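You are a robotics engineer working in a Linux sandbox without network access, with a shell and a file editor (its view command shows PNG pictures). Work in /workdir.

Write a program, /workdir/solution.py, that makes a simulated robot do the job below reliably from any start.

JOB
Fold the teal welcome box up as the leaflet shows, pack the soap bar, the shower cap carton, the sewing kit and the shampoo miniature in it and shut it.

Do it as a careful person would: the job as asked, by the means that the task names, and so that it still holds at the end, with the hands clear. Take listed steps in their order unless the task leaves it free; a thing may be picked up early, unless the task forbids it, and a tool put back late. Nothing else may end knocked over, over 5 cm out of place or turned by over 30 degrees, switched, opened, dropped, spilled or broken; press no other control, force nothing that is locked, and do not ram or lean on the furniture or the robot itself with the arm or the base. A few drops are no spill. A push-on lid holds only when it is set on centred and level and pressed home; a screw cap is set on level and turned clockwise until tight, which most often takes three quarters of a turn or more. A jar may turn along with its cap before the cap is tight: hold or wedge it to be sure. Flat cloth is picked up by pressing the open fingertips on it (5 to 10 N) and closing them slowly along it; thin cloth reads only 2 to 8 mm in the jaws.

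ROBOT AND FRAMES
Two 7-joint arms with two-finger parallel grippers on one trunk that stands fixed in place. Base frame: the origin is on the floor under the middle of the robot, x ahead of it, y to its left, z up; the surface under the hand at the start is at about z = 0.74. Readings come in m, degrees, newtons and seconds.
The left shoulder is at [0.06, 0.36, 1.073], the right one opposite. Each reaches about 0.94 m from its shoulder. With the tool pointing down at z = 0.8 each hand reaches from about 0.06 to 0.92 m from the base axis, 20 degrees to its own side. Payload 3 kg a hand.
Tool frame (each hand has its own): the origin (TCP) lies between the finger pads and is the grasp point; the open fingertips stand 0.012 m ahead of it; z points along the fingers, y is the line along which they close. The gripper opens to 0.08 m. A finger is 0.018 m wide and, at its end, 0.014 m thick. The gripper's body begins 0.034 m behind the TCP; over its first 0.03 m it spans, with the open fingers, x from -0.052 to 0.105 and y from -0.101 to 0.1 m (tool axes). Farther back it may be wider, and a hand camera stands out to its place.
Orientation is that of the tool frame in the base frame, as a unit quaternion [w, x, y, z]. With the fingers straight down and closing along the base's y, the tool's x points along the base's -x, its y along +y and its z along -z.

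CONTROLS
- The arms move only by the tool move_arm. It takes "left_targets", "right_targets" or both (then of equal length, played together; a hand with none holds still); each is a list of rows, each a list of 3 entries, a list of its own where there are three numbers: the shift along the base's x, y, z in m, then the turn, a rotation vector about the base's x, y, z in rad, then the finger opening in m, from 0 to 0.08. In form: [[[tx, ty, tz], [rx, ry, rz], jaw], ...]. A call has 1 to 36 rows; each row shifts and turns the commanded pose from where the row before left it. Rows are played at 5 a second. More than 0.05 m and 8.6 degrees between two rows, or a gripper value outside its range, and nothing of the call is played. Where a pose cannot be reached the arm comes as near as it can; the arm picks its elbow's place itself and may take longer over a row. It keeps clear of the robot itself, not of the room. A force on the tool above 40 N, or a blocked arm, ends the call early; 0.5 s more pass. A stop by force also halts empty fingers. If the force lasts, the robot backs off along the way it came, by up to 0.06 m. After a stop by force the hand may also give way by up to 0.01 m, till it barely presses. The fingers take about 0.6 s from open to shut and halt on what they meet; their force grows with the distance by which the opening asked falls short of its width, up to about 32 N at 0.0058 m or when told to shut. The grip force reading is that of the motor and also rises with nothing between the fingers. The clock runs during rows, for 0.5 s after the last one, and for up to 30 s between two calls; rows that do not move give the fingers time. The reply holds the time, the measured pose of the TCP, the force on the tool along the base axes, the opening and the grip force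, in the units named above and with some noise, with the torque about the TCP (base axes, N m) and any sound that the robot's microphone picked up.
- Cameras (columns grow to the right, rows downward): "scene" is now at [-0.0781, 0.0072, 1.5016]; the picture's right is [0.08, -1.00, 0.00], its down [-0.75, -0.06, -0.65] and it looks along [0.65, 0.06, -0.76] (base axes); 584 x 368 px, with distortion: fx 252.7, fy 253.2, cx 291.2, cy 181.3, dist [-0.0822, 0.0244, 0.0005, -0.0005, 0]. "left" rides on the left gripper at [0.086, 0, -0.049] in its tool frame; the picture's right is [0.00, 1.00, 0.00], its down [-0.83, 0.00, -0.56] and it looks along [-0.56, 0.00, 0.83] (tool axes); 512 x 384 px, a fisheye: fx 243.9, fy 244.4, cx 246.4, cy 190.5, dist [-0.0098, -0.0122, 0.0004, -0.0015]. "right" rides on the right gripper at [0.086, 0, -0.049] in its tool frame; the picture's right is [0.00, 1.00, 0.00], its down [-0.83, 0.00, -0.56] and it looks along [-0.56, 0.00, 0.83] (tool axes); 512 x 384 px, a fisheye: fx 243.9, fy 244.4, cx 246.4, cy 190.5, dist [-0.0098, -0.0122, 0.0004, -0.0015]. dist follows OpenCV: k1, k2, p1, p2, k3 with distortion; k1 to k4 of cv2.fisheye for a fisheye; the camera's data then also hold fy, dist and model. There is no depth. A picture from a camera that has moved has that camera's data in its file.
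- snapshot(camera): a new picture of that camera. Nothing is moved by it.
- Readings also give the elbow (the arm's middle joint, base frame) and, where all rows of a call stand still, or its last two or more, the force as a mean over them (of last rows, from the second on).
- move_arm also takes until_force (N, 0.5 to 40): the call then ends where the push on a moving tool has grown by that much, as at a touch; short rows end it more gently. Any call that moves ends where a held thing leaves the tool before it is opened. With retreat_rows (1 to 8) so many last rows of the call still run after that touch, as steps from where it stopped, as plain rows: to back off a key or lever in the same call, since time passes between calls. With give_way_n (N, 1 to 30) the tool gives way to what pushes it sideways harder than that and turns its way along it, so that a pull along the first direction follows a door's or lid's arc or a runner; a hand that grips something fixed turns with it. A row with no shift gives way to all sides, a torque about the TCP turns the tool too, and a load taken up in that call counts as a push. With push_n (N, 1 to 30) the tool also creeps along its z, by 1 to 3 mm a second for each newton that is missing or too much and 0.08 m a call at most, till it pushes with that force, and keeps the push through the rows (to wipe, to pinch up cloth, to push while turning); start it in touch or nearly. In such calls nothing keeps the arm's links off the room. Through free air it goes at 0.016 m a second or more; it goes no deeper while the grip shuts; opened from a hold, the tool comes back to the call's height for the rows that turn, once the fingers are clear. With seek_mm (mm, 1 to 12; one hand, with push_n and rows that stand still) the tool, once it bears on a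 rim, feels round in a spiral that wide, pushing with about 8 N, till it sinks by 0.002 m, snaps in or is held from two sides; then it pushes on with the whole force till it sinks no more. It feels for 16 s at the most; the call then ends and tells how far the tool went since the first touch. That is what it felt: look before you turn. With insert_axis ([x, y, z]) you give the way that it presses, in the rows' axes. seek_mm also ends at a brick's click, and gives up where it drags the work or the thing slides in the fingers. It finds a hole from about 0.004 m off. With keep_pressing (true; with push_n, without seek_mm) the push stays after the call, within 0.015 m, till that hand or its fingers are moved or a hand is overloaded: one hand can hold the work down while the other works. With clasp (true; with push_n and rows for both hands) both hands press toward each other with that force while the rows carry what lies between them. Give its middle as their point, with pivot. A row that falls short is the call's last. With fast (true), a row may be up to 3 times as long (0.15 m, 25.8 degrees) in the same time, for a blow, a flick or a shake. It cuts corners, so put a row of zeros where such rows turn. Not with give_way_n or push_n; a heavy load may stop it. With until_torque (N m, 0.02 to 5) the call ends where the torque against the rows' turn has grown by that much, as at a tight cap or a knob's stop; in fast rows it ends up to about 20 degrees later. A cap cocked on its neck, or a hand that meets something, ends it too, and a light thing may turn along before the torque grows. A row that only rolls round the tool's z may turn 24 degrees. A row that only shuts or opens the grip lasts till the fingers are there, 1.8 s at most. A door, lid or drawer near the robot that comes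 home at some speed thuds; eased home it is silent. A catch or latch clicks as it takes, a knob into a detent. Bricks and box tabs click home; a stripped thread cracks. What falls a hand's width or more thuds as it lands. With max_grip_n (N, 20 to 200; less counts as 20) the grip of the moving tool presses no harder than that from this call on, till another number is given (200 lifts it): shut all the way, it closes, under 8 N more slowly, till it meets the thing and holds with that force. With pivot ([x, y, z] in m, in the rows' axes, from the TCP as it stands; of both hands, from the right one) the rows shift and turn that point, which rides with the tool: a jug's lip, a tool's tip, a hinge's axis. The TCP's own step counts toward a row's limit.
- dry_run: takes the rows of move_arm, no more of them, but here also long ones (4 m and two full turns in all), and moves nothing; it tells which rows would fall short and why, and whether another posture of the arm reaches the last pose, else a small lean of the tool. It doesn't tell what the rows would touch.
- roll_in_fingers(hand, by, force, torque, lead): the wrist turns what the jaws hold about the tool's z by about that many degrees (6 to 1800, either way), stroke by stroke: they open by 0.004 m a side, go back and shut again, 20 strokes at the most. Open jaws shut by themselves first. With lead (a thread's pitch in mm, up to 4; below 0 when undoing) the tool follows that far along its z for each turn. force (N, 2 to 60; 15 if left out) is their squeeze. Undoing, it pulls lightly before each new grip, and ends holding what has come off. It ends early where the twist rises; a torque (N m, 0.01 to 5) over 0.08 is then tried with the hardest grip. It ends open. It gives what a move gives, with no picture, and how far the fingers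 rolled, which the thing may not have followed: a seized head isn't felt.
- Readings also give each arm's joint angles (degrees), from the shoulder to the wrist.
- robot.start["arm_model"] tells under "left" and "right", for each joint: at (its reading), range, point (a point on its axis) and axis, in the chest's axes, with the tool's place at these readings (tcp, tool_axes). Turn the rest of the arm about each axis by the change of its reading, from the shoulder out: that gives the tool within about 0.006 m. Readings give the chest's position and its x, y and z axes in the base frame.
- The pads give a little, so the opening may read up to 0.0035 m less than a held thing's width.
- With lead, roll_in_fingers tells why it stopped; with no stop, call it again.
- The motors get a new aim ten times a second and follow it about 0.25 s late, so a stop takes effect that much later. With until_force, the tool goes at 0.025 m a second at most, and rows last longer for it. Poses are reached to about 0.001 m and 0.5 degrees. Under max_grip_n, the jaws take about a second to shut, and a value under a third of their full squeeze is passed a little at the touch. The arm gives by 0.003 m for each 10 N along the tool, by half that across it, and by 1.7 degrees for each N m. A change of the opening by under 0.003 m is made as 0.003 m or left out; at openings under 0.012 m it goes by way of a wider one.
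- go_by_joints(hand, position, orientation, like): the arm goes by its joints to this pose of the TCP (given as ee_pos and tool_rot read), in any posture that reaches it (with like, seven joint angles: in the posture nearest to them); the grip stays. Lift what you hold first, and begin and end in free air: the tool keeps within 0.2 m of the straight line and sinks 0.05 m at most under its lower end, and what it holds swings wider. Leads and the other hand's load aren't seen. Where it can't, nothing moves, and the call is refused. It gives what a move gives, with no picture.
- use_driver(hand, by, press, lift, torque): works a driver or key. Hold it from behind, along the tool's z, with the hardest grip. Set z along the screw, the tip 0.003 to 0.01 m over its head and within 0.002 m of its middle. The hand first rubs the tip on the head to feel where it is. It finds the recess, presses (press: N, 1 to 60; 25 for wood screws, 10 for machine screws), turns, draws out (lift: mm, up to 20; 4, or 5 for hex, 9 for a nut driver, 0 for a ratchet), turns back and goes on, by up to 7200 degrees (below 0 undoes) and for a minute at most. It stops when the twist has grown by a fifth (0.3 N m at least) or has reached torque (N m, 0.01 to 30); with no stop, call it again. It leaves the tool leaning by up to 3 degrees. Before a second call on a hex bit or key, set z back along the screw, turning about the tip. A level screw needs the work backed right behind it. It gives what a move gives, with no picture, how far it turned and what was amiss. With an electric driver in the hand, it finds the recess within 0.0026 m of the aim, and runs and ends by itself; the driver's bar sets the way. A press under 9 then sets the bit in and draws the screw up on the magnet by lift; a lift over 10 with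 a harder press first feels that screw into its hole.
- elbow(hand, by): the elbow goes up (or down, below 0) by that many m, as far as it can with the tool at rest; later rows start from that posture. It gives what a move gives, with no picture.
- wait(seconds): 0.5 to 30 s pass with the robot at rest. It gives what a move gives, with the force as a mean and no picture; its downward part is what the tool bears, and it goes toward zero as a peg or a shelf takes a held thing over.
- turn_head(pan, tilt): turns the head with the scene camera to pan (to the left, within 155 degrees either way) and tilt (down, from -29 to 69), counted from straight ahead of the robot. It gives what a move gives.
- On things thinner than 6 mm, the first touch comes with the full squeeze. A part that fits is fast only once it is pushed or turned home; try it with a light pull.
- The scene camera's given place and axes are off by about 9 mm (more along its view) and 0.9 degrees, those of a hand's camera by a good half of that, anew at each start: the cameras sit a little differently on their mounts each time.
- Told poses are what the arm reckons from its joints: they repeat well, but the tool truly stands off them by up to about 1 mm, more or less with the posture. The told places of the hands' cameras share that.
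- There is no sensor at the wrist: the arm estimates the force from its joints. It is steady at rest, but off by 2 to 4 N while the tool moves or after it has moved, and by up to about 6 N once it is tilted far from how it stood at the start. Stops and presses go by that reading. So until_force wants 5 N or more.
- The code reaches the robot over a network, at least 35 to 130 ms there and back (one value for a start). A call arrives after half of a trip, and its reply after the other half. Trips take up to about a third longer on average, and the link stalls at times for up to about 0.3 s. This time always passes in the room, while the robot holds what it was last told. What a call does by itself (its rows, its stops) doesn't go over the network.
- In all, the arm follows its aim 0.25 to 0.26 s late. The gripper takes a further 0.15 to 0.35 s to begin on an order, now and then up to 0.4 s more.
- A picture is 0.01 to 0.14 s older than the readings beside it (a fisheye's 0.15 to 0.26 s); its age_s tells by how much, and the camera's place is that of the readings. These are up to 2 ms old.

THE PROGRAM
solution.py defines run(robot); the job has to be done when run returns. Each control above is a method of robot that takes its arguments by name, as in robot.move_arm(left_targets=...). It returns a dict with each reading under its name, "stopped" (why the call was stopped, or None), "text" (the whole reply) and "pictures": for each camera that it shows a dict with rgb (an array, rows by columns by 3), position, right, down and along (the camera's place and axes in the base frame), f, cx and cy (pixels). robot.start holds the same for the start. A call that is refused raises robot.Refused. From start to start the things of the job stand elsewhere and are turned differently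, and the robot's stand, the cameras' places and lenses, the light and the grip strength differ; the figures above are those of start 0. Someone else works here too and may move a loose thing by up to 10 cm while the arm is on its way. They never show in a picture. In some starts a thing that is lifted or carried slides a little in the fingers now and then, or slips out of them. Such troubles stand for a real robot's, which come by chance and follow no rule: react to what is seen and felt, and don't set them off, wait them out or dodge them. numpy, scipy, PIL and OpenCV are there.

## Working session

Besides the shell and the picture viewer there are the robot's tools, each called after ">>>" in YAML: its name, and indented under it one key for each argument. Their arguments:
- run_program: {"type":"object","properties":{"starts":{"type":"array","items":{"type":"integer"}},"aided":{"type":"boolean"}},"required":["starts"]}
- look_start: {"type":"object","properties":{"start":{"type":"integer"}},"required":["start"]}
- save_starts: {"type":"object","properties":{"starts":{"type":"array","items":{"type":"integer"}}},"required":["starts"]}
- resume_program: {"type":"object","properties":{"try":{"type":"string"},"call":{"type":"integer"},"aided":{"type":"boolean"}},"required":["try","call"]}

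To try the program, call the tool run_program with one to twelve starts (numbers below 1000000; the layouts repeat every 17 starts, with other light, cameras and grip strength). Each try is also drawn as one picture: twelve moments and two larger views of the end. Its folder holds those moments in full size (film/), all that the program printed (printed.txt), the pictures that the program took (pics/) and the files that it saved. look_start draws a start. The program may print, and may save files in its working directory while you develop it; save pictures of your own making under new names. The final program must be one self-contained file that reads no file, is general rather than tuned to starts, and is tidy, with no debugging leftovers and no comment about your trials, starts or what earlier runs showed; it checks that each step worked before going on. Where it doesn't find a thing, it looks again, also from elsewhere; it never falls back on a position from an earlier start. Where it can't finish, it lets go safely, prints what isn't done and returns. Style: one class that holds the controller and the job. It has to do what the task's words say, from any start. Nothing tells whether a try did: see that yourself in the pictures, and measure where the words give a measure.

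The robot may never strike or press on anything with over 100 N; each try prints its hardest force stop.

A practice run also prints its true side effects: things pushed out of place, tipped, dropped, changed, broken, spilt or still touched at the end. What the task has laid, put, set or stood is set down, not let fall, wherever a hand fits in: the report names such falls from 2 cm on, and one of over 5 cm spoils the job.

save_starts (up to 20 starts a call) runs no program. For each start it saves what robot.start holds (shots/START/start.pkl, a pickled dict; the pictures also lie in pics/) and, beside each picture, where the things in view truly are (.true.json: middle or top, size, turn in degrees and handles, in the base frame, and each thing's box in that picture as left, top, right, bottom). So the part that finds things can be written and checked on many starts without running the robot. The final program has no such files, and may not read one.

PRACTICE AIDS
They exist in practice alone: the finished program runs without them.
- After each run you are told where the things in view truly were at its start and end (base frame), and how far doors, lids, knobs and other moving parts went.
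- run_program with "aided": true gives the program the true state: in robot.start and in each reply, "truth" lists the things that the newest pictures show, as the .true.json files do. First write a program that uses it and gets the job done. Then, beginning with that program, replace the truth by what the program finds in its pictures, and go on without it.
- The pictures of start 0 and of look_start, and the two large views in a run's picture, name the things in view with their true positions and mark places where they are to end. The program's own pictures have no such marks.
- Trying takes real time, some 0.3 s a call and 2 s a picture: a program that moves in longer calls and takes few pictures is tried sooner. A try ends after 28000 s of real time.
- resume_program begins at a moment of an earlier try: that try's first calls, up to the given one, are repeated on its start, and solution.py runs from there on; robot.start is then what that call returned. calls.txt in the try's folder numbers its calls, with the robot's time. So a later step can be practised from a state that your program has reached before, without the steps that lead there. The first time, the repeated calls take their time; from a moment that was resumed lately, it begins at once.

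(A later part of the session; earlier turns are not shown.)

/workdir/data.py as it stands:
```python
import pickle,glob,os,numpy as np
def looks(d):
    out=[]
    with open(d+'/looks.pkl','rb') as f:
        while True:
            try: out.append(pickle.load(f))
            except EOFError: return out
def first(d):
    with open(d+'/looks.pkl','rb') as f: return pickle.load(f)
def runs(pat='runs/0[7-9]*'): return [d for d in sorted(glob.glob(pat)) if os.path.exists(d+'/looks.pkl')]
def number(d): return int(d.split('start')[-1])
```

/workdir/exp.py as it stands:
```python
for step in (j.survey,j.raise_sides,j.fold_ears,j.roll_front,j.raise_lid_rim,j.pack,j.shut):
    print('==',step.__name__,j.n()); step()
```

```bash
cd /workdir; ls; wc -l solution.py dev.py exp.py vtest.py data.py fake.py; cat solution.py
```

```text
__pycache__
cal0.py
data.py
dev.py
exp.py
exp_all.py
exp_lid1.py
exp_lid2.py
exp_lid3.py
fake.py
geo.py
lay.py
lib.py
log.txt
mk.py
old_solution.py
pics
place.py
runs
shots
solution.py
start0
tile.py
vtest.py
  984 solution.py
   73 dev.py
    2 exp.py
   46 vtest.py
   11 data.py
   36 fake.py
 1152 total
import contextlib
import itertools

import cv2
import numpy as np
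from scipy import linalg, ndimage
from scipy.spatial.transform import Rotation

HANDS = ('left', 'right')
OTHER = {'left': 'right', 'right': 'left'}
SIGN = {'left': -1, 'right': 1}
TIP = 11.7
FINGER = 14.
HOVER = 130.
SHOULDER = np.array([60., 360])
TEAL = (-0.62, 0.03)
FLIP = np.diag([1., -1, -1])
WORKPLACE = np.array([540., -190, 200])
MAP_CORNER, MAP_CELLS, CELL = np.array([150., -750]), (190, 280), 5.
HALF_BLANK = [(0, -148), (45, -148), (90, -146), (125, -109), (136, -89), (138, -30), (138, 30), (136, 103), (125, 141), (125, 188),
              (75, 240), (25, 240)]
# Length, width, and the place in the box with the direction from which the thing is pushed there.
ITEMS = {'soap bar': (54, 37, (62, 1, 0)),
         'shower cap carton': (60, 36, (-62, 1, 180)),
         'sewing kit': (56, 36, (0, -19, -90)),
         'shampoo miniature': (54, 32, (0, 21, -90))}


def rot(axis, deg):
    return Rotation.from_euler(axis, deg, degrees=True).as_matrix()


def sin(a):
    return np.sin(np.radians(a))


def cos(a):
    return np.cos(np.radians(a))


def ray(a):
    return np.array([cos(a), sin(a)])


def unit(v):
    return np.array(v) / np.linalg.norm(v)


def wrap(a):
    return (a + 180) % 360 - 180


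def mirrored(points):
    return list(points) + [(-x, y) for x, y in points[::-1]]


def placed(points, poses):
    """Box-frame points in the table plane, for each of a stack of box poses."""
    x, y = np.transpose(points)
    X, Y, a = np.moveaxis(np.asarray(poses, float), -1, 0)[..., None]
    return np.stack([X + x * cos(a) - y * sin(a), Y + x * sin(a) + y * cos(a)], -1)


def project(pic, points):
    x, y, z = np.moveaxis((points - pic['origin']) @ pic['axes'], -1, 0)
    k = pic['dist']
    if pic['model'] == 'fisheye':
        r = np.hypot(x, y) + 1e-9
        t = np.minimum(np.arctan2(r, z), 1.6)
        scale = t * np.polyval([*k[3::-1], 1], t * t) / r
        u, v = x * scale, y * scale
    else:
        a, b = x / np.maximum(z, 1), y / np.maximum(z, 1)
        r2 = a * a + b * b
        scale = np.polyval([k[4], k[1], k[0], 1], np.minimum(r2, 2.5))
        u = a * scale + 2 * k[2] * a * b + k[3] * (r2 + 2 * a * a)
        v = b * scale + 2 * k[3] * a * b + k[2] * (r2 + 2 * b * b)
    return np.stack([pic['f'] * u + pic['cx'], pic['fy'] * v + pic['cy']], -1)


def sample(image, pixels):
    return cv2.remap(image, pixels.astype(np.float32), None, cv2.INTER_LINEAR)


def mounted(pic, error):
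    """The picture with its camera shifted and turned by the error of its mount."""
    turn = Rotation.from_rotvec(error[3:], degrees=True).as_matrix()
    return dict(pic, origin=pic['origin'] + pic['axes'] @ error[:3], axes=pic['axes'] @ turn)


def coverage(weights, outlines):
    """The sum of a picture's weights within the outlines."""
    mask = np.zeros(weights.shape, np.uint8)
    for outline in outlines:
        cv2.fillPoly(mask, [np.int32(outline * 16)], 1, shift=4)
    return cv2.mean(weights, mask)[0] * cv2.countNonZero(mask)


def climb(score, x, steps, rounds=4):
    """A pattern search for the highest score, whose steps are halved each round."""
    best = score(x)
    for scale in 0.5 ** np.arange(rounds):
        before = None
        while best != before:
            before = best
            for step in np.r_[steps, np.negative(steps)] * scale:
                while (value := score(x + step)) > best:
                    x, best = x + step, value
    return x, best


def cut_out():
    """For each panel of the blank: its parent, a point of its crease, the direction away from that, and its outline."""
    tab = [(71, -146.2), (71, -149.2), (36, -149.2), (36, -146.2)]
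    panels = {'base': (None, (0, 0), 0, mirrored([(96.5, -59.2), (96.5, 59.1)])),
              'front wall': ('base', (0, -59.2), -90, mirrored([(96.5, -59.2), (96.5, -100.2)])),
              'wall top': ('front wall', (0, -100.2), -90, mirrored([(93, -100.2), (93, -107.1)])),
              'inner wall': ('wall top', (0, -107.1), -90, mirrored([(93, -107.1), (90.4, -146.2), *tab])),
              'back wall': ('base', (0, 59.1), 90, mirrored([(96.5, 59.1), (96.5, 100)])),
              'lid': ('back wall', (0, 100), 90, mirrored([(93, 100), (93, 208.4)])),
              'lid flap': ('lid', (0, 208.4), 90, mirrored([(87, 208.4), (75, 240)]))}
    wing = [(92.5, 106.5), (100, 108.5), (105, 112), (111.5, 119), (118, 129), (124.7, 141.5), (124.7, 188), (92.5, 201)]
    for side, s in SIGN.items():
        for name, parent, crease, az, outline in (
                (' side', 'base', (96.5, 0), 90 - 90 * s, [(96.5, -56), (137.7, -56), (137.7, 56), (96.5, 56)]),
                (' front ear', side + ' side', (0, -56), -90, [(100.3, -56), (100.3, -109.5), (125.5, -109.5), (135.5, -89.5), (135.5, -56)]),
                (' back ear', side + ' side', (0, 56), 90, [(100.3, 56), (100.3, 103.3), (130.5, 103.3), (135.5, 93.3), (135.5, 56)]),
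                (' lid wing', 'lid', (92.5, 165), 90 - 90 * s, wing)):
            panels[side + name] = parent, np.multiply(crease, (s, 1)), az, np.multiply(outline, (s, 1))
    return panels


PANELS = cut_out()
NAMES = list(PANELS)


class Job:
    """Lengths are in mm, angles in degrees. The box frame has x along the walls' length and y toward the lid."""

    def __init__(self, robot):
        self.robot = robot
        self.last = robot.start
        self.table = 740.4
        self.p, self.R = {}, {}
        self.jaw = {h: float(np.clip(self.width(h), 0, 80)) for h in HANDS}
        self.sync()
        self.box = None
        self.angle = dict.fromkeys(NAMES, 0.)
        self.seen, self.maps, self.white = {}, {}, {}
        self.mount = {h: np.zeros(6) for h in HANDS}
        self.doubt = {h: np.diag(np.square([4, 4, 9, 0.6, 0.6, 0.6])) for h in HANDS}
        self.trace_blank()

    # ---- readings

    def pos(self, h):
        return np.array(self.last[h + '_ee_pos']) * 1000

    def ori(self, h):
        w, x, y, z = self.last[h + '_tool_rot']
        return Rotation.from_quat([x, y, z, w]).as_matrix()

    def force(self, h):
        return np.array(self.last[h + '_ft_force'])

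    def width(self, h):
        return self.last[h + '_grip_width'] * 1000

    def squeeze(self, h):
        return self.last[h + '_grasp_force']

    def sync(self):
        for h in HANDS:
            self.p[h], self.R[h] = self.pos(h), self.ori(h)

    # ---- motion

    def play(self, tracks, step=30., turn=8., **options):
        """Plays {hand: [(position, rotation, jaw), ...]}, where None keeps a value, and tells whether it got to the end."""
        rows = {h: [] for h in tracks}
        now = {h: (self.p[h], self.R[h], self.jaw[h]) for h in tracks}
        for i in range(max(map(len, tracks.values()))):
            legs, n = {}, 1
            for h, track in tracks.items():
                goal = track[min(i, len(track) - 1)]
                goal = tuple(a if a is not None else b for a, b in zip(goal, now[h]))
                d = goal[0] - now[h][0]
                w = Rotation.from_matrix(goal[1] @ now[h][1].T).as_rotvec()
                legs[h], now[h] = (d, w, goal[2]), goal
                n = max(n, int(np.ceil(max(np.linalg.norm(d) / step, np.degrees(np.linalg.norm(w)) / turn) - 1e-6)))
            for h, (d, w, jaw) in legs.items():
                rows[h] += [[(d / n / 1000).tolist(), (w / n).tolist(), float(jaw) / 1000]] * n
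        for i in range(0, len(next(iter(rows.values()))), 36):
            self.last = self.robot.move_arm(**{h + '_targets': r[i:i + 36] for h, r in rows.items()}, **options)
            self.note()
            done = not self.last['stopped'] and 'out of reach' not in self.last['text']
            if not done:
                break
        for h in tracks:
            self.p[h], self.R[h], self.jaw[h] = now[h]
        if not done:
            self.sync()
        return done

    def follow(self, h, track, **options):
        if not self.play({h: track}, **options) or np.linalg.norm(self.pos(h) - self.p[h]) > 20:
            raise RuntimeError('the %s hand was stopped' % h)

    def shift(self, h, d, **options):
        return self.play({h: [(self.p[h] + np.array(d, float), None, None)]}, **options)

    def grip(self, h, jaw, **options):
        self.play({h: [(None, None, jaw)]}, **options)

    def wait(self, seconds):
        self.last = self.robot.wait(seconds=seconds)

    def arm(self, h, q):
        """Tool positions, rotations and Jacobians (m, rad) for a stack of postures."""
        model, start = self.robot.start['arm_model'][h], self.robot.start
        R, t = np.tile(np.eye(3), (len(q), 1, 1)), np.tile(start['chest position'], (len(q), 1))
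        axes, points = [], []
        for i in range(7):
            axes.append(R @ unit(model['axis'][i]))
            points.append(R @ model['point'][i] + t)
            turn = Rotation.from_rotvec(axes[i] * np.radians(q[:, i:i + 1] - model['at'][i])).as_matrix()
            R, t = turn @ R, np.einsum('nij,nj->ni', turn, t - points[i]) + points[i]
        p = R @ model['tcp'] + t
        J = np.stack([np.c_[np.cross(a, p - o), 0.3 * a] for a, o in zip(axes, points)], 2)
        return p, R @ np.transpose(model['tool_axes']), J

    def solve(self, h, q, p, R, rounds, free=np.ones(7)):
        for _ in range(rounds):
            at, M, J = self.arm(h, q)
            J = J * free
            miss = np.c_[p / 1000 - at, 0.3 * Rotation.from_matrix(R @ M.transpose(0, 2, 1)).as_rotvec()]
            step = np.einsum('nij,ni->nj', J, np.linalg.solve(J @ J.transpose(0, 2, 1) + 2e-4 * np.eye(6), miss[..., None])[..., 0])
            q = q + np.degrees(step) / np.maximum(1, 3 * np.abs(step).max(1, keepdims=True))
        return q, np.linalg.norm(miss, axis=1) * 1000

    def posture(self, h, poses):
        """The joint angles at the first pose from which the arm follows all poses with the most room, and that room."""
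        side = -SIGN[h]
        low, high = np.transpose(self.robot.start['arm_model'][h]['range'])
        p, R = poses[0][:2]
        bearing = np.degrees(np.arctan2(p[1] - side * SHOULDER[1], p[0] - SHOULDER[0]))
        out = np.arange(-20., 61, 10)
        roll = wrap(side * (np.degrees(np.arctan2(R[1, 0], R[0, 0])) - bearing) - 135) - 45
        q = np.array([[-side * bearing - o, 35, o, 120, o, 40, roll] for o in out])
        q, _ = self.solve(h, q, p, R, 14, np.arange(7) > 0)
        q[:, 6] = wrap(q[:, 6] + 45) - 45
        first, room = q, np.full(len(q), 30.)
        for goal, M in (pose[:2] for pose in poses):
            w = Rotation.from_matrix(M @ R.T).as_rotvec()
            n = int(max(np.linalg.norm(goal - p) / 60, np.linalg.norm(w) / 0.3)) + 1
            for k in np.arange(1, n + 1) / n:
                q, miss = self.solve(h, q, p + (goal - p) * k, Rotation.from_rotvec(w * k).as_matrix() @ R, 4)
                room = np.min([room, (q - low).min(1), (high - q).min(1), 20 + 0.4 * q[:, 5], 130 - abs(q[:, 4]), q[:, 3] - 25, 30 - 10 * miss], 0)
            p, R = goal, M
        best = np.argmax(room - 0.1 * abs(out - 10))
        return first[best], room[best]

    def above(self, pose):
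        return np.r_[pose[0][:2], max(pose[0][2], self.table + HOVER)], pose[1]

    def room(self, h, poses):
        return self.posture(h, [self.above(poses[0]), *poses])[1]

    def hover(self, h, *poses):
        """Up and across to above the first pose, in a posture that suits all of them."""
        (above, R), jaw = self.above(poses[0]), poses[0][2]
        joints, room = self.posture(h, [(above, R), *poses])
        self.shift(h, [0, 0, max(0, self.table + HOVER - self.p[h][2])], max_grip_n=200)
        x, y, z, w = Rotation.from_matrix(R).as_quat()
        try:
            self.last = self.robot.go_by_joints(hand=h, position=(above / 1000).tolist(), orientation=[w, x, y, z], like=joints.tolist())
        except self.robot.Refused as why:
            raise RuntimeError(why)
        self.note()
        self.posed(h, joints, room)
        self.p[h], self.R[h] = above, R
        if self.last['stopped']:
            self.sync()
            raise RuntimeError('the %s hand was stopped on its way' % h)
        if jaw is not None and abs(jaw - self.jaw[h]) > 1:
            self.grip(h, jaw)

    def travel(self, h, *poses):
        self.hover(h, *poses)
        self.follow(h, poses[:1], step=20)

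    def park(self, h):
        home = np.array([450., -SIGN[h] * 510, self.table + 240])
        if np.linalg.norm(self.pos(h) - home) > 10:
            self.hover(h, (home, rot('z', -SIGN[h] * 100) @ FLIP, 80))

    # ---- box frame

    def world(self, x, y, z):
        return np.r_[self.box[:2], self.table] + rot('z', self.box[2]) @ np.array([x, y, z], float)

    def local(self, p):
        return rot('z', self.box[2]).T @ (p - np.r_[self.box[:2], self.table])

    def at(self, xyz, az, lean=0., spin=0., inward=0., jaw=None):
        """Fingers down with the hand's top leaning toward az, where spin 0 has the camera. The point of the fingertips' plane that lies
        `inward` of the tool's axis, away from az, comes to xyz."""
        leaning = rot('z', self.box[2] + az) @ rot('y', lean)
        return self.world(*xyz) - leaning @ [-inward, 0, -TIP], leaning @ rot('z', spin) @ FLIP, jaw

    # ---- seeing

    def trace_blank(self):
        """Points along all panels' outlines with their outward normals, and a raster of which panel lies where."""
        self.raster = np.full((600, 600), -1, np.int32)
        rows = []
        for k, (_, _, _, outline) in enumerate(PANELS.values()):
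            outline = np.array(outline, float)
            cv2.fillPoly(self.raster, [np.int32((outline[:, ::-1] + 300) * 16)], k, shift=4)
            way = np.sign(cv2.contourArea(np.float32(outline), True))
            for a, b in zip(outline, np.roll(outline, -1, 0)):
                n = int(np.ceil(np.linalg.norm(b - a) / 5))
                rows += [(*(a + (b - a) * (i + 0.5) / n), 0, *(way * unit(b - a)[::-1] * [1, -1]), 0, k) for i in range(n)]
        self.rim, self.normal, owner = np.hsplit(np.array(rows), [3, 6])
        self.owner = np.int32(owner[:, 0])
        neighbour = self.panel_at(self.rim + 2 * self.normal)
        self.cut, self.crease = neighbour < 0, np.maximum(neighbour, self.owner)
        self.rim += 1.2 * self.normal * ~self.cut[:, None]

    def panel_at(self, points):
        cells = np.int32(np.clip(points[..., :2] + 300.5, 0, 599))
        return self.raster[cells[..., 0], cells[..., 1]]

    def frames(self, x):
        """Each panel's rotation and shift from the flat blank to the base frame; x holds the box's pose and then the panels' angles."""
< truncated lines 369-700 >
...ar(self, h, s, t, angle):
        """Sweeps an ear round its crease with the shut fingers; s and t are the signs of its x and y."""
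        def pose(a, z):
            face = np.clip(a + 25, -10, 120)
            az = np.degrees(np.arctan2(t * sin(face), s * cos(face)))
            return self.at((s * (97.5 - 40 * sin(a)), t * (56 + 40 * cos(a)), z), az, np.interp(a, [0, 90], [8, 15]), 0, 0, 0)

        sweep = [pose(a, np.interp(a, [-10, 70, angle], [9, 16, 7])) for a in np.linspace(-65, angle, 26)]
        self.travel(h, *sweep[::5])
        self.follow(h, sweep, step=8)
        self.wait(10)
        self.follow(h, [pose(a, 7) for a in np.linspace(angle, 50, 6)[1:]] + [pose(50, 70)], step=12)

    def front(self, q, lean, inward, jaw):
        """A pose at the front wall's middle, jaws across it; q is the distance out from its crease and the height."""
        return self.at((0, -59.2 - q[0], q[1]), -90, lean, self.front_spin, inward, jaw)

    def face(self, wall, bend, s, top=None):
        """The point of the inner wall's outer face at s from its crease, for the front wall's angle and the bend beyond it."""
        top = max(bend / 2, bend - 14) if top is None else top
        return [0, 1.5] + 41 * ray(wall) + 6.9 * ray(wall + top) + s * ray(wall + bend) + 1.5 * ray(wall + bend - 90)

    def break_front(self):
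        """With the base held down, a leaning pad lifts the kinked front by its edge, so that the lowest crease gives."""
        wall, bend = self.angle['front wall'], self.angle['wall top'] + self.angle['inner wall']
        overlap = min(45.8 * sin(bend) - 3, 18)

        def lift(more_wall, more_bend, lean, spent, gap):
            a, b = wall + more_wall, bend + more_bend
            return self.front(self.face(a, b, 38.9, bend + more_bend / 2) - (overlap - spent) * ray(max(90 - lean, a + b)) + [gap, 0], lean, -20, 40)

        rise = [lift(*row) for row in ((0, 0, 10, 0, 8), (0, 0, 10, 0, -2), (7, 9, 18, 1, -2), (14, 18, 25, 2, -1.5), (25, 18, 25, 2, -1),
                                       (40, 18, 25, 0, 0), (58, 18, 25, -4, 0))]
        self.hold('right', (0, 35), 90, jaw=40)
        self.travel('left', *rise[::3])
        for k, pose in enumerate(rise[1:]):
            self.follow('left', [pose], step=4)
            self.log('lift %d' % k, 'left')
        self.wait(6)
        self.follow('left', [lift(40, 14, 25, 0, 0), lift(25, 8, 25, 0, 12)], step=6)
        self.release('right')

    def raise_front(self):
        """Pushes the front up with the back of a finger, then lays the inner wall over with the fingertips."""
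        h = 'left'
        wall, bend = self.angle['front wall'], self.angle['wall top'] + self.angle['inner wall']

        def behind(wall, bend, lean, gap=0):
            return self.front(self.face(wall, bend, 38.9) - 8 * ray(max(90, wall + bend)) + [gap, 0], lean, 20.5, 13)

        rise = [behind(wall, bend, 15, 12), behind(wall + 10, bend + 12, 15), behind(max(wall + 10, 70), bend + 20, 18), behind(88, 50, 20),
                behind(92, 55, 22)]
        self.hover(h, *rise[::2], self.front((-4, 6), -12, 0, 0))
        self.hold('right', (0, 88), 90)
        self.follow(h, rise[:1], step=20)
        self.follow(h, rise, step=5)
        self.log('up', h)
        self.follow(h, [self.front(self.face(91, bend, 33, top) - [0, down], 89 - bend, 20.5, 13)
                        for top, bend, down in ((42, 68, 1), (50, 78, 3), (58, 88, 5))], step=3)
        self.log('flat', h)
        for bend, s, lean, down, clear in ((86, 21, 2, 0, 14), (92, 23, 10, 0, 14), (105, 25, 10, 1, 7), (120, 28, 8, 1, 4),
                                           (135, 31, 4, 1, 3), (142, 36, 0, 1, 3)):
            q = self.face(91, bend, s, 90)
            jaw = (clear - q[0]) / cos(lean)
            self.pinch(q - [0, down], lean, jaw / 2, jaw)
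            self.log('pinch %d' % bend, h)
            if bend == 120:
                self.release('right')
                self.park('right')

    def pinch(self, q, lean, inward, jaw):
        """A step of the fingers at the front, with time for the jaws to follow."""
        track = [self.front(q, lean + d, inward, jaw) for d in (0.1, -0.1, 0.1, 0)]
        if not any(self.play({'left': track}, step=3, max_grip_n=20) for _ in range(6)):
            raise RuntimeError('the fingers were stopped at the front wall')

    def lock_front(self):
        """Pinches the inner wall shut at its foot, then pushes it down until its tabs click into the slots."""
        h = 'left'
        for jaw in (26, 22, 18, 14, 10, 0):
            self.pinch((1.5 - max(jaw, 10), 5.5), 0, max(jaw, 10) / 2, jaw)
        self.log('shut', h)
        for jaw in (13, 16):
            self.pinch((-3.4, 5.5), 0, 0, jaw)
        self.pinch((-3.4, 12), 0, 0, 16)
        self.pinch((-3.4, 12), 0, 0, 0)
        self.log('again', h)
        for z, lean in ((6, 0), (5, -4), (4, -8), (3, -12), (2, -15)):
            self.pinch((-3.4, z), lean, 0, 0)
            self.log('push %d' % z, h)
            if 'click' in self.last['text']:
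                break
        self.play({h: [self.front((-3.4, 11), 0, 0, 0)]}, step=3)
        self.grip(h, 45)

    # ---- the job

    def survey(self):
        for h in HANDS:
            self.park(h)
        pic = self.picture('scene')
        self.find_box(pic)
        pose = self.box.copy()
        self.calibrate('right')
        self.chart(pic, pose)

    def raise_sides(self):
        def hindrance(h, side):
            s = SIGN[side]
            room = max(self.room(h, [self.at((x * s, 0, 3), 90 - 90 * s, lean, spin, 45) for x, lean in ((72, 4), (40, -8), (40, -33))])
                       for spin in (90, -90))
            return (self.crowding('edge', [(160 * s, 0)], self.box, 15) + self.crowding('things', [(170 * s, 0)], self.box, 20)
                    + self.crowding('tall', [(207 * s, 32), (207 * s, -32), (96 * s, 115), (96 * s, -115)], self.box, 40)
                    + 3 * max(0, 12 - room) + 8 * (h == 'left') - 10 * self.angle[side + ' side'] - s)

        todo = list(SIGN)
        while todo:
            h, side = min(itertools.product(HANDS, todo), key=lambda choice: hindrance(*choice))
            print('choice', h, side, {c: round(hindrance(*c)) for c in itertools.product(HANDS, todo)})
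            s = SIGN[side]
            todo.remove(side)
            self.park(OTHER[h])
            self.set_panel(h, [side + ' side'], 91, (96.5 * s, 0), 90 - 90 * s, 41.2, push=4)
            self.park('left')
            self.slide(s, self.workplace(-s * len(todo)))
        self.park('right')
        self.calibrate('left')
        self.park('left')

    def fold_ears(self):
        for h, end, t, angle, y, lean in (('right', 'back', 1, 122, -128, 15), ('left', 'front', -1, 124, 140, 30)):
            names = {'%s %s ear' % (side, end): s for side, s in SIGN.items()}
            self.hold(OTHER[h], (0, y), -90 * t, lean)
            for more in (0, 5, 10, None):
                todo = [name for name in names if self.angle[name] < (78 if t > 0 else 83)]
                if not todo:
                    break
                if more is None:
                    raise RuntimeError('the %s does not stay in' % todo[0])
                for name in todo:
                    self.fold_ear(h, names[name], t, angle + more)
                self.locate(h, *todo)
            if t > 0:
                self.release(OTHER[h])

    def roll_front(self):
        self.front_spin = min((90, -90), key=lambda spin: cos(self.box[2] - 90 + spin))
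        self.set_panel('left', ['inner wall', 'wall top'], 18, (0, -100.2), -90, 45.8)
        self.release('right')
        for tries_left in range(4, -1, -1):
            if self.angle['front wall'] > 15:
                break
            if not tries_left:
                raise RuntimeError('the front wall does not rise')
            self.hover('left', self.front((110, 130), 6, 0, 40))
            self.break_front()
            self.locate('left', 'front wall', 'wall top', 'inner wall')
        self.raise_front()
        self.lock_front()
        self.locate('left', 'front wall', 'wall top', 'inner wall')
        if self.angle['wall top'] < 76 or self.angle['front wall'] < 84:
            raise RuntimeError('the tabs did not lock')
        self.park('left')

    def raise_lid_rim(self):
        self.locate('right')
        for side, s in SIGN.items():
            self.set_panel('right', [side + ' lid wing'], 93, (92.5 * s, 165), 90 - 90 * s, 32.2)
        self.set_panel('right', ['lid flap'], 55, (0, 208.4), 90, 31.6)
        self.park('right')

    def pack_item(self, name, item):
        """Takes a thing by its width, sets it down where the fingers fit and pushes it on to its place."""
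        _, width, (x, y, az) = ITEMS[name]
        spot = np.array([x, y]) - 19 * ray(az)

        def grasp(z, jaw=None):
            return np.r_[item[:2], self.table + item[3] + z + TIP], rot('z', item[2] + flip) @ FLIP, jaw

        def inside(back, z, jaw=None):
            return self.at((*(spot - back * ray(az)), z), az, 0, spin, 0, jaw)

        options = {}
        for h, flip, spin in itertools.product(HANDS, (0, 180), (90, -90)):
            turn = abs(wrap(self.box[2] + az + spin - item[2] - flip))
            options[h, flip, spin] = self.room(h, [grasp(6), inside(0, 10)]) - turn / 30 + 15 * (h == 'left')
        h, flip, spin = max(options, key=options.get)
        self.park(OTHER[h])
        self.hover(h, grasp(50, width + 22), grasp(6), inside(0, 10))
        for _ in range(4):
            self.follow(h, [grasp(50)])
            before, item = item, self.spot(self.picture(h), name)
            if item is None:
                raise RuntimeError('the %s is gone' % name)
            item[2] = before[2] + wrap(2 * (item[2] - before[2])) / 2
            if np.linalg.norm(item[:2] - before[:2]) < 6:
                break
        self.follow(h, [grasp(50), grasp(24)])
        self.follow(h, [grasp(5.5)], step=3, until_force=10)
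        self.grip(h, 0, max_grip_n=20)
        self.log('grasp', h)
        if abs(self.width(h) - width) > 5:
            raise RuntimeError('the %s was missed' % name)
        end = inside(0, 57.5)
        way = end[0][:2] - item[:2]
        near = item[:2] + way * max(0, 1 - 170 / np.linalg.norm(way))
        level = self.table + TIP + max(38, item[3] + 17)
        try:
            self.follow(h, [(np.r_[item[:2], level], None, None), (np.r_[near, level], end[1], None), (np.r_[near, end[0][2]], None, None), end], step=20)
        finally:
            self.seen[name] = self.pos(h)[:2]
        self.play({h: [inside(0, 24)]}, step=5, until_force=8)
        self.log('over', h)
        self.play({h: [inside(0, 7.5)]}, step=1.5, until_force=6)
        self.log('down', h)
        self.grip(h, width + 7)
        behind = width / 2 + FINGER + 3
        self.follow(h, [inside(0, 30)], max_grip_n=200)
        self.follow(h, [inside(behind + 5, 30, 0)], step=8)
        self.follow(h, [inside(behind + 5, 9), inside(behind - 21, 9), inside(behind - 15, 9), inside(behind - 15, 70)], step=5)
        self.log('pushed', h)

    def pack(self):
        for name, (_, _, place) in ITEMS.items():
            for tries_left in range(4, -1, -1):
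                item = self.seek(name)
                if np.linalg.norm(self.local(np.r_[item[:2], 0])[:2] - place[:2]) < 10 and item[3] < 8:
                    break
                if not tries_left:
                    raise RuntimeError('the %s is not in its place' % name)
                try:
                    self.pack_item(name, item)
                except RuntimeError as trouble:
                    print('%s: %s' % (name, trouble))
        self.park('right')
        self.locate('left')

    def shut(self):
        """The left hand holds the front while the right raises the lid by its flap and pushes it over. With the right's rear finger as a
        stop behind the box, the left tucks the flap in; its spring then keeps the lid shut."""
        h = 'right'

        def lid(t, r, above=0.):
            bend = max(min(t / 2, 10), t - 90)
            return [59.1, 1.5] + 40.9 * ray(t - bend) + r * ray(t) + above * ray(t - 90)

        def clamp(t, flap, jaw=None):
            return self.at((0, *(lid(t, 108.4) + 12 * ray(t + flap))), 90, 90 - t - flap, spin, 0, jaw)

        def push(t):
            if t < 72:
                return self.at((0, *(lid(t, 109.9, 1.5) - 20 * ray(72))), 90, 37, spin, 40, 52)
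            if t < 143:
                return self.at((0, *lid(t, np.interp(t, [72, 100, 143], [90, 85, 56]), 1.5)), 90, 37, spin, 40, 52)
            return self.at((0, *lid(t, 42, 1.5)), 90, 37, spin, 26, 52)

        def pivot(lean):
            return self.at((0, 61.6, 27), 90, lean, spin, -26, 52)

        def tuck(y, z):
            return self.at((0, y, z), -90, 45, 0, 8.7, 50)

        def path():
            return [clamp(0, 75, 40), clamp(65, 62), push(30), push(90), push(160), pivot(22)]

        rooms = {}
        for spin in (90, -90):
            rooms[spin] = self.room(h, path())
        spin = max(rooms, key=rooms.get)
        self.hold('left', (0, -56), -90, lean=45, jaw=50, force=20, z=45)
        self.travel(h, *path())
        self.grip(h, 0, max_grip_n=20)
        self.follow(h, [clamp(t, 75 - t / 5) for t in range(5, 66, 5)])
        self.wait(8)
        self.follow(h, [clamp(t, 62) for t in range(60, 29, -5)])
        self.grip(h, 52)
        self.shift(h, self.ori(h) @ [0, 0, -35])
        p, R, _ = push(30)
        p = p + rot('z', self.box[2]) @ [0, 25, 0]
        self.follow(h, [(p + [0, 0, 80], R, None), (p, R, None)])
        self.follow(h, [push(t) for t in (*range(30, 143, 4), 145, 148)])
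        self.log('over')
        self.release('left', 0)
        self.follow('left', [tuck(-90, 75), tuck(-90, 100)])
        self.follow(h, [push(t) for t in (152, 156, 158)])
        self.follow('left', [tuck(-74, 95), tuck(-59, 79)], step=10)
        self.follow('left', [tuck(-56.5, 76), tuck(-48.5, 69.5), tuck(-42.7, 67.6), tuck(-38.5, 67.6)], step=2)
        self.log('tucked')
        self.play({h: [pivot(lean) for lean in (35, 33, 31, 29)], 'left': [tuck(-39, 64.6), tuck(-39.5, 62.6)]})
        self.log('down')
        self.follow('left', [tuck(-50, 62.6)], step=2)
        self.follow('left', [tuck(-110, 115)])
        self.follow(h, [pivot(lean) for lean in (27, 25, 23)])
        self.log('lid', h)
        self.shift(h, rot('z', self.box[2]) @ [0, 5, 16], step=2)
        self.log('off', h)
        self.park(h)
        self.hold('left', (0, -59), -90, lean=0, force=12, z=45)
        self.log('pressed', 'left')
        self.release('left')
        self.locate('left', 'back wall', 'lid')
        self.park('left')

    def note(self):
        pass

    def log(self, *a):
        pass

    def posed(self, *a):
        pass


def run(robot):
    import sys
    sys.path.insert(0, '/workdir')
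    import dev
    dev.main(Job, robot)
```

```bash
cd /workdir; cat dev.py exp.py data.py vtest.py
```

```text
import numpy as np, traceback, pickle, time, builtins, os
from lib import rz
np.set_printoptions(precision=1, suppress=True, linewidth=160)
AB={'left side':'LS','right side':'RS','left front ear':'lfe','right front ear':'rfe','left back ear':'lbe','right back ear':'rbe','front wall':'FW','wall top':'WT','inner wall':'IW','back wall':'BW','lid':'LID','left lid wing':'lw','right lid wing':'rw','lid flap':'FLAP'}
PIV={'right side':(96.5,0),'left side':(-96.5,0),'back wall':(0,59.1),'front wall':(0,-59.2),'':(0,0)}
def named(truth): return {t['name'].replace('teal welcome box','').strip():t for t in truth}
def pose_of(T):
    A=[];P=[]
    for n,q in PIV.items():
        if n in T: A.append(q); P.append(np.array(T[n].get('pivot',T[n]['centre'])[:2])*1000)
    if len(A)<2 and '' not in T: return None
    A=np.array(A);P=np.array(P); yaw=T['']['yaw'] if '' in T else 0
    if len(A)>2 or '' not in T:
        a=A-A.mean(0); p=P-P.mean(0); yaw=np.degrees(np.arctan2((a[:,0]*p[:,1]-a[:,1]*p[:,0]).sum(),(a*p).sum()))
    return np.r_[(P-A@rz(yaw)[:2,:2].T).mean(0),yaw]
def make(Job):
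    class Dev(Job):
        def note(s):
            for l in s.last['text'].split('\n'):
                if l and not l.startswith(('time_s','left_','right_','chest','head','left joints','right joints','stops so')) and 'changed by as much' not in l: print('   !',s.n(),l[:130])
        def posed(s,h,q,room):
            got=np.array(s.last[h+'_joint angles'])
            if room<12 or abs(got-q).max()>25: print('   posture',s.n(),[f.name for f in traceback.extract_stack()[-5:-2] if f.name not in('travel','<module>')],h,q.round(),'room %.0f'%room,got.round())
        def n(s): return '#%d'%(s.n0+s.robot._c[0])
        def picture(s,cam):
            pic=Job.picture(s,cam); s.T=named(s.robot.reply.get('truth',[])); s.pic=pic; return pic
        def more(s,names):
            for cam in ('scene','left','right'):
                if cam!=s.cam and (pose_of(s.T) is None or any(n not in s.T for n in names)): s.T={**named(s.robot.snapshot(camera=cam)['truth']),**s.T}
        def keep(s,kind,**k):
            with open('looks.pkl','ab') as f: pickle.dump(dict(kind=kind,n=s.n(),pic=s.pic,T=s.T,box=None if s.box is None else s.box.copy(),angle=dict(s.angle),known=dict(s.known),**k),f)
        def show(s,tag):
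            b=pose_of(s.T); ch={a:s.T[n]['now'] for n,a in AB.items() if n in s.T and abs(s.T[n]['now']-s.shown.get(a,0))>1.4}; s.shown.update(ch)
            print(s.n(),tag,'|',b if b is None else '%.0f,%.0f,%.0f'%tuple(b),' '.join('%s=%.0f'%c for c in ch.items()))
        def take(s,h,names,kind):
            s.cam=h; s.more(names); s.known.update({n:s.T[n]['now'] for n in AB if n in s.T}); s.keep(kind,h=h,names=names)
            s.box=pose_of(s.T); s.angle.update({n:s.T[n]['now'] for n in AB if n in s.T})
            for n in names:
                if n not in s.T: s.angle[n]=86 if 'ear' in n or len(names)!=2 and s.angle[n]>5 else s.angle[n] if len(names)==2 else 14; print('   unseen',n)
            pass; s.show(kind+' '+','.join(AB[n] for n in names)+' '+' '.join(getattr(s,'trace',[]))); s.trace=[]
        def find_box(s,pic): s.take('scene',(),'find')
        def calibrate(s,h):
            for side,aside,z in ((120,-50,170),(270,-50,200),(190,50,160)):
                s.view(h,s.box[:2],side if h=='right' else 360-side,z,aside*(1 if h=='right' else -1)); s.take(h,(),'cal')
        def locate(s,h,*names):
            s.view(h,s.world(0,0,0)[:2] if not any('lid ' in n for n in names) else s.world(0,100,0)[:2]); s.take(h,names,'locate')
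        def spot(s,pic,name):
            s.cam='left'; s.keep('item',name=name); s.more([name])
            if name not in s.T: return None
            t=s.T[name]; print(s.n(),name,t['centre'],t['yaw'],t['tilt']); s.seen[name]=np.array(t['centre'][:2])*1000; print('     local',s.local(np.array(t['centre'])*1000)); return np.array([t['centre'][0]*1000,t['centre'][1]*1000,t['yaw'],t['centre'][2]*1000-8.5-s.table])
        def seek(s,name):
            s.park('right'); s.view('left',s.seen.get(name,np.array([600.,200])),height=160 if name in s.seen else 240); return s.spot(s.pic,name)
        def log(s,tag,h=None):
            B=rz(s.box[2]); out=''
            for k in ([h] if h else ('left','right')):
                out+=' %s %s F%s w%.1f g%.0f'%(k[0].upper(),s.local(s.pos(k)+s.ori(k)@[0,0,11.7]),np.int32(np.round(B.T@s.force(k))),s.width(k),s.squeeze(k))
            s.T=named(s.robot.snapshot(camera='scene').get('truth',[])); s.show(tag+out)
    return Dev
class Count:
    def __init__(s,r): s._r=r; s._c=[0]; s.start=r.start; s.Refused=r.Refused
    def __getattr__(s,k):
        f=getattr(s._r,k)
        def g(**kw): s._c[0]+=1; s.reply=f(**kw); return s.reply
        return g
def main(Job,robot):
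    f=open('log.txt','w'); p=builtins.print
    def pr(*a,**k): p(*a,**k,file=f); f.flush()
    builtins.print=pr
    j=make(Job)(Count(robot)); j.shown={}; j.n0=0; j.angle={n:0 for n in AB}; j.known=dict(j.angle); t0=time.time()
    import traceback
    try: exec(open('/workdir/exp.py').read(),dict(j=j,np=np,**{k:v for k,v in Job.__init__.__globals__.items() if k not in('np',)}))
    except Exception as e: print(repr(e),[(f.name,f.lineno) for f in traceback.extract_tb(e.__traceback__)[1:]])
    print('end',j.n(),j.last['time_s'],'real %.0f'%(time.time()-t0)); builtins.print=p
for step in (j.survey,j.raise_sides,j.fold_ears,j.roll_front,j.raise_lid_rim,j.pack,j.shut):
    print('==',step.__name__,j.n()); step()
import pickle,glob,os,numpy as np
def looks(d):
    out=[]
    with open(d+'/looks.pkl','rb') as f:
        while True:
            try: out.append(pickle.load(f))
            except EOFError: return out
def first(d):
    with open(d+'/looks.pkl','rb') as f: return pickle.load(f)
def runs(pat='runs/0[7-9]*'): return [d for d in sorted(glob.glob(pat)) if os.path.exists(d+'/looks.pkl')]
def number(d): return int(d.split('start')[-1])
"""Replays saved looks through the box fit. usage: vtest.py run [draw indices]"""
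import sys,time,pickle,numpy as np,cv2,data,dev
from solution import *
np.set_printoptions(precision=1,suppress=True,linewidth=200)
class R: start=pickle.load(open('shots/7/start.pkl','rb'))
class V(Job):
    def debug(s,pic,*a): s.dbg[id(pic['rgb'])]=(pic,*a)
def draw(j):
    out=[]
    for pic,owner,spots,px,ac,miss,st in j.dbg.values():
        im=cv2.resize(pic['rgb'][:,:,::-1],None,fx=2,fy=2,interpolation=cv2.INTER_CUBIC)
        for p,m,s in zip(px,miss,st): cv2.circle(im,tuple(np.int32((p*2+.5)*8)),10,(0,0,255) if s<.3 else (255,255,255) if abs(m)<1 else (255,0,255),-1,cv2.LINE_AA,3)
        out.append(im)
    return out
def truth(l):
    b=dev.pose_of(l['T']); return b
def replay(d,show=(),quiet=False,stop=None):
    L=data.looks(d); j=V(R); ims=[]; i=0; j.res=[]
    while i<len(L) and (stop is None or i<=stop):
        l=L[i]; n=1
        if l['kind']=='find': j.box=truth(l)+[8,-8,2]; i+=1; continue
        if l['kind']=='item': i+=1; continue
        if l['kind']=='cal': n=3
        h=l['h']; names=list(l['names']); pics=[j.develop(h,m['pic']) for m in L[i:i+n]]
        if names==['left side','right side']: j.box=l['box'].copy(); names=[]
        if len(names)==1 and 'side' in names[0]: names+=[names[0][:-4]+e+' ear' for e in('front','back')]*int(l['T'].get(names[0],{'now':0})['now']>70)
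        if names==['inner wall','wall top']: names=['wall top']
        if len(names)==3 and 'front wall' in names:
            if l['known']['inner wall']>60: j.angle.update({'front wall':89.5,'wall top':80,'inner wall':99}); j.angle.update({n:90 for n in NAMES if 'front ear' in n or 'side' in n}); names=[]
            else: names=names[:2]
        if 'lid' in names: j.angle.update({'back wall':87,'lid':93,'lid flap':86}); names=['lid']
        j.dbg={}; t=time.time(); ok=j.fit(h,pics,names); b=truth(l)
        e=j.box-b if b is not None else np.zeros(3); e[2]=wrap(e[2])
        ea={dev.AB[n]:'%.0f/%.0f'%(j.angle[n],l['T'][n]['now']) for n in dev.AB if n in l['T'] and (n in names or abs(j.angle[n]-l['T'][n]['now'])>4)}
        bad=not ok or abs(e).max()>1.6 or any(abs(j.angle[n]-l['T'][n]['now'])>3 for n in names if n in l['T'])
        if bad or not quiet: print(d[5:],i,h[0],l['kind'][:3],'ok' if ok else 'NO',j.found,e,' '.join('%s=%s'%c for c in ea.items()),j.mount[h] if n==3 else '','%.1fs'%(time.time()-t),'<<<' if bad else '')
        j.res.append((i,h,dict(j.dbg),e))
        if i in show: ims+=draw(j)
        i+=n
    if ims:
        while len(ims)%2: ims.append(ims[0]*0)
        cv2.imwrite('/tmp/a.png',np.vstack([np.hstack(ims[k:k+2]) for k in range(0,len(ims),2)]))
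    return j
if __name__=='__main__':
    show=[int(a) for a in sys.argv[2:]]
    replay('runs/'+sys.argv[1],show,stop=max(show) if show else None)
```

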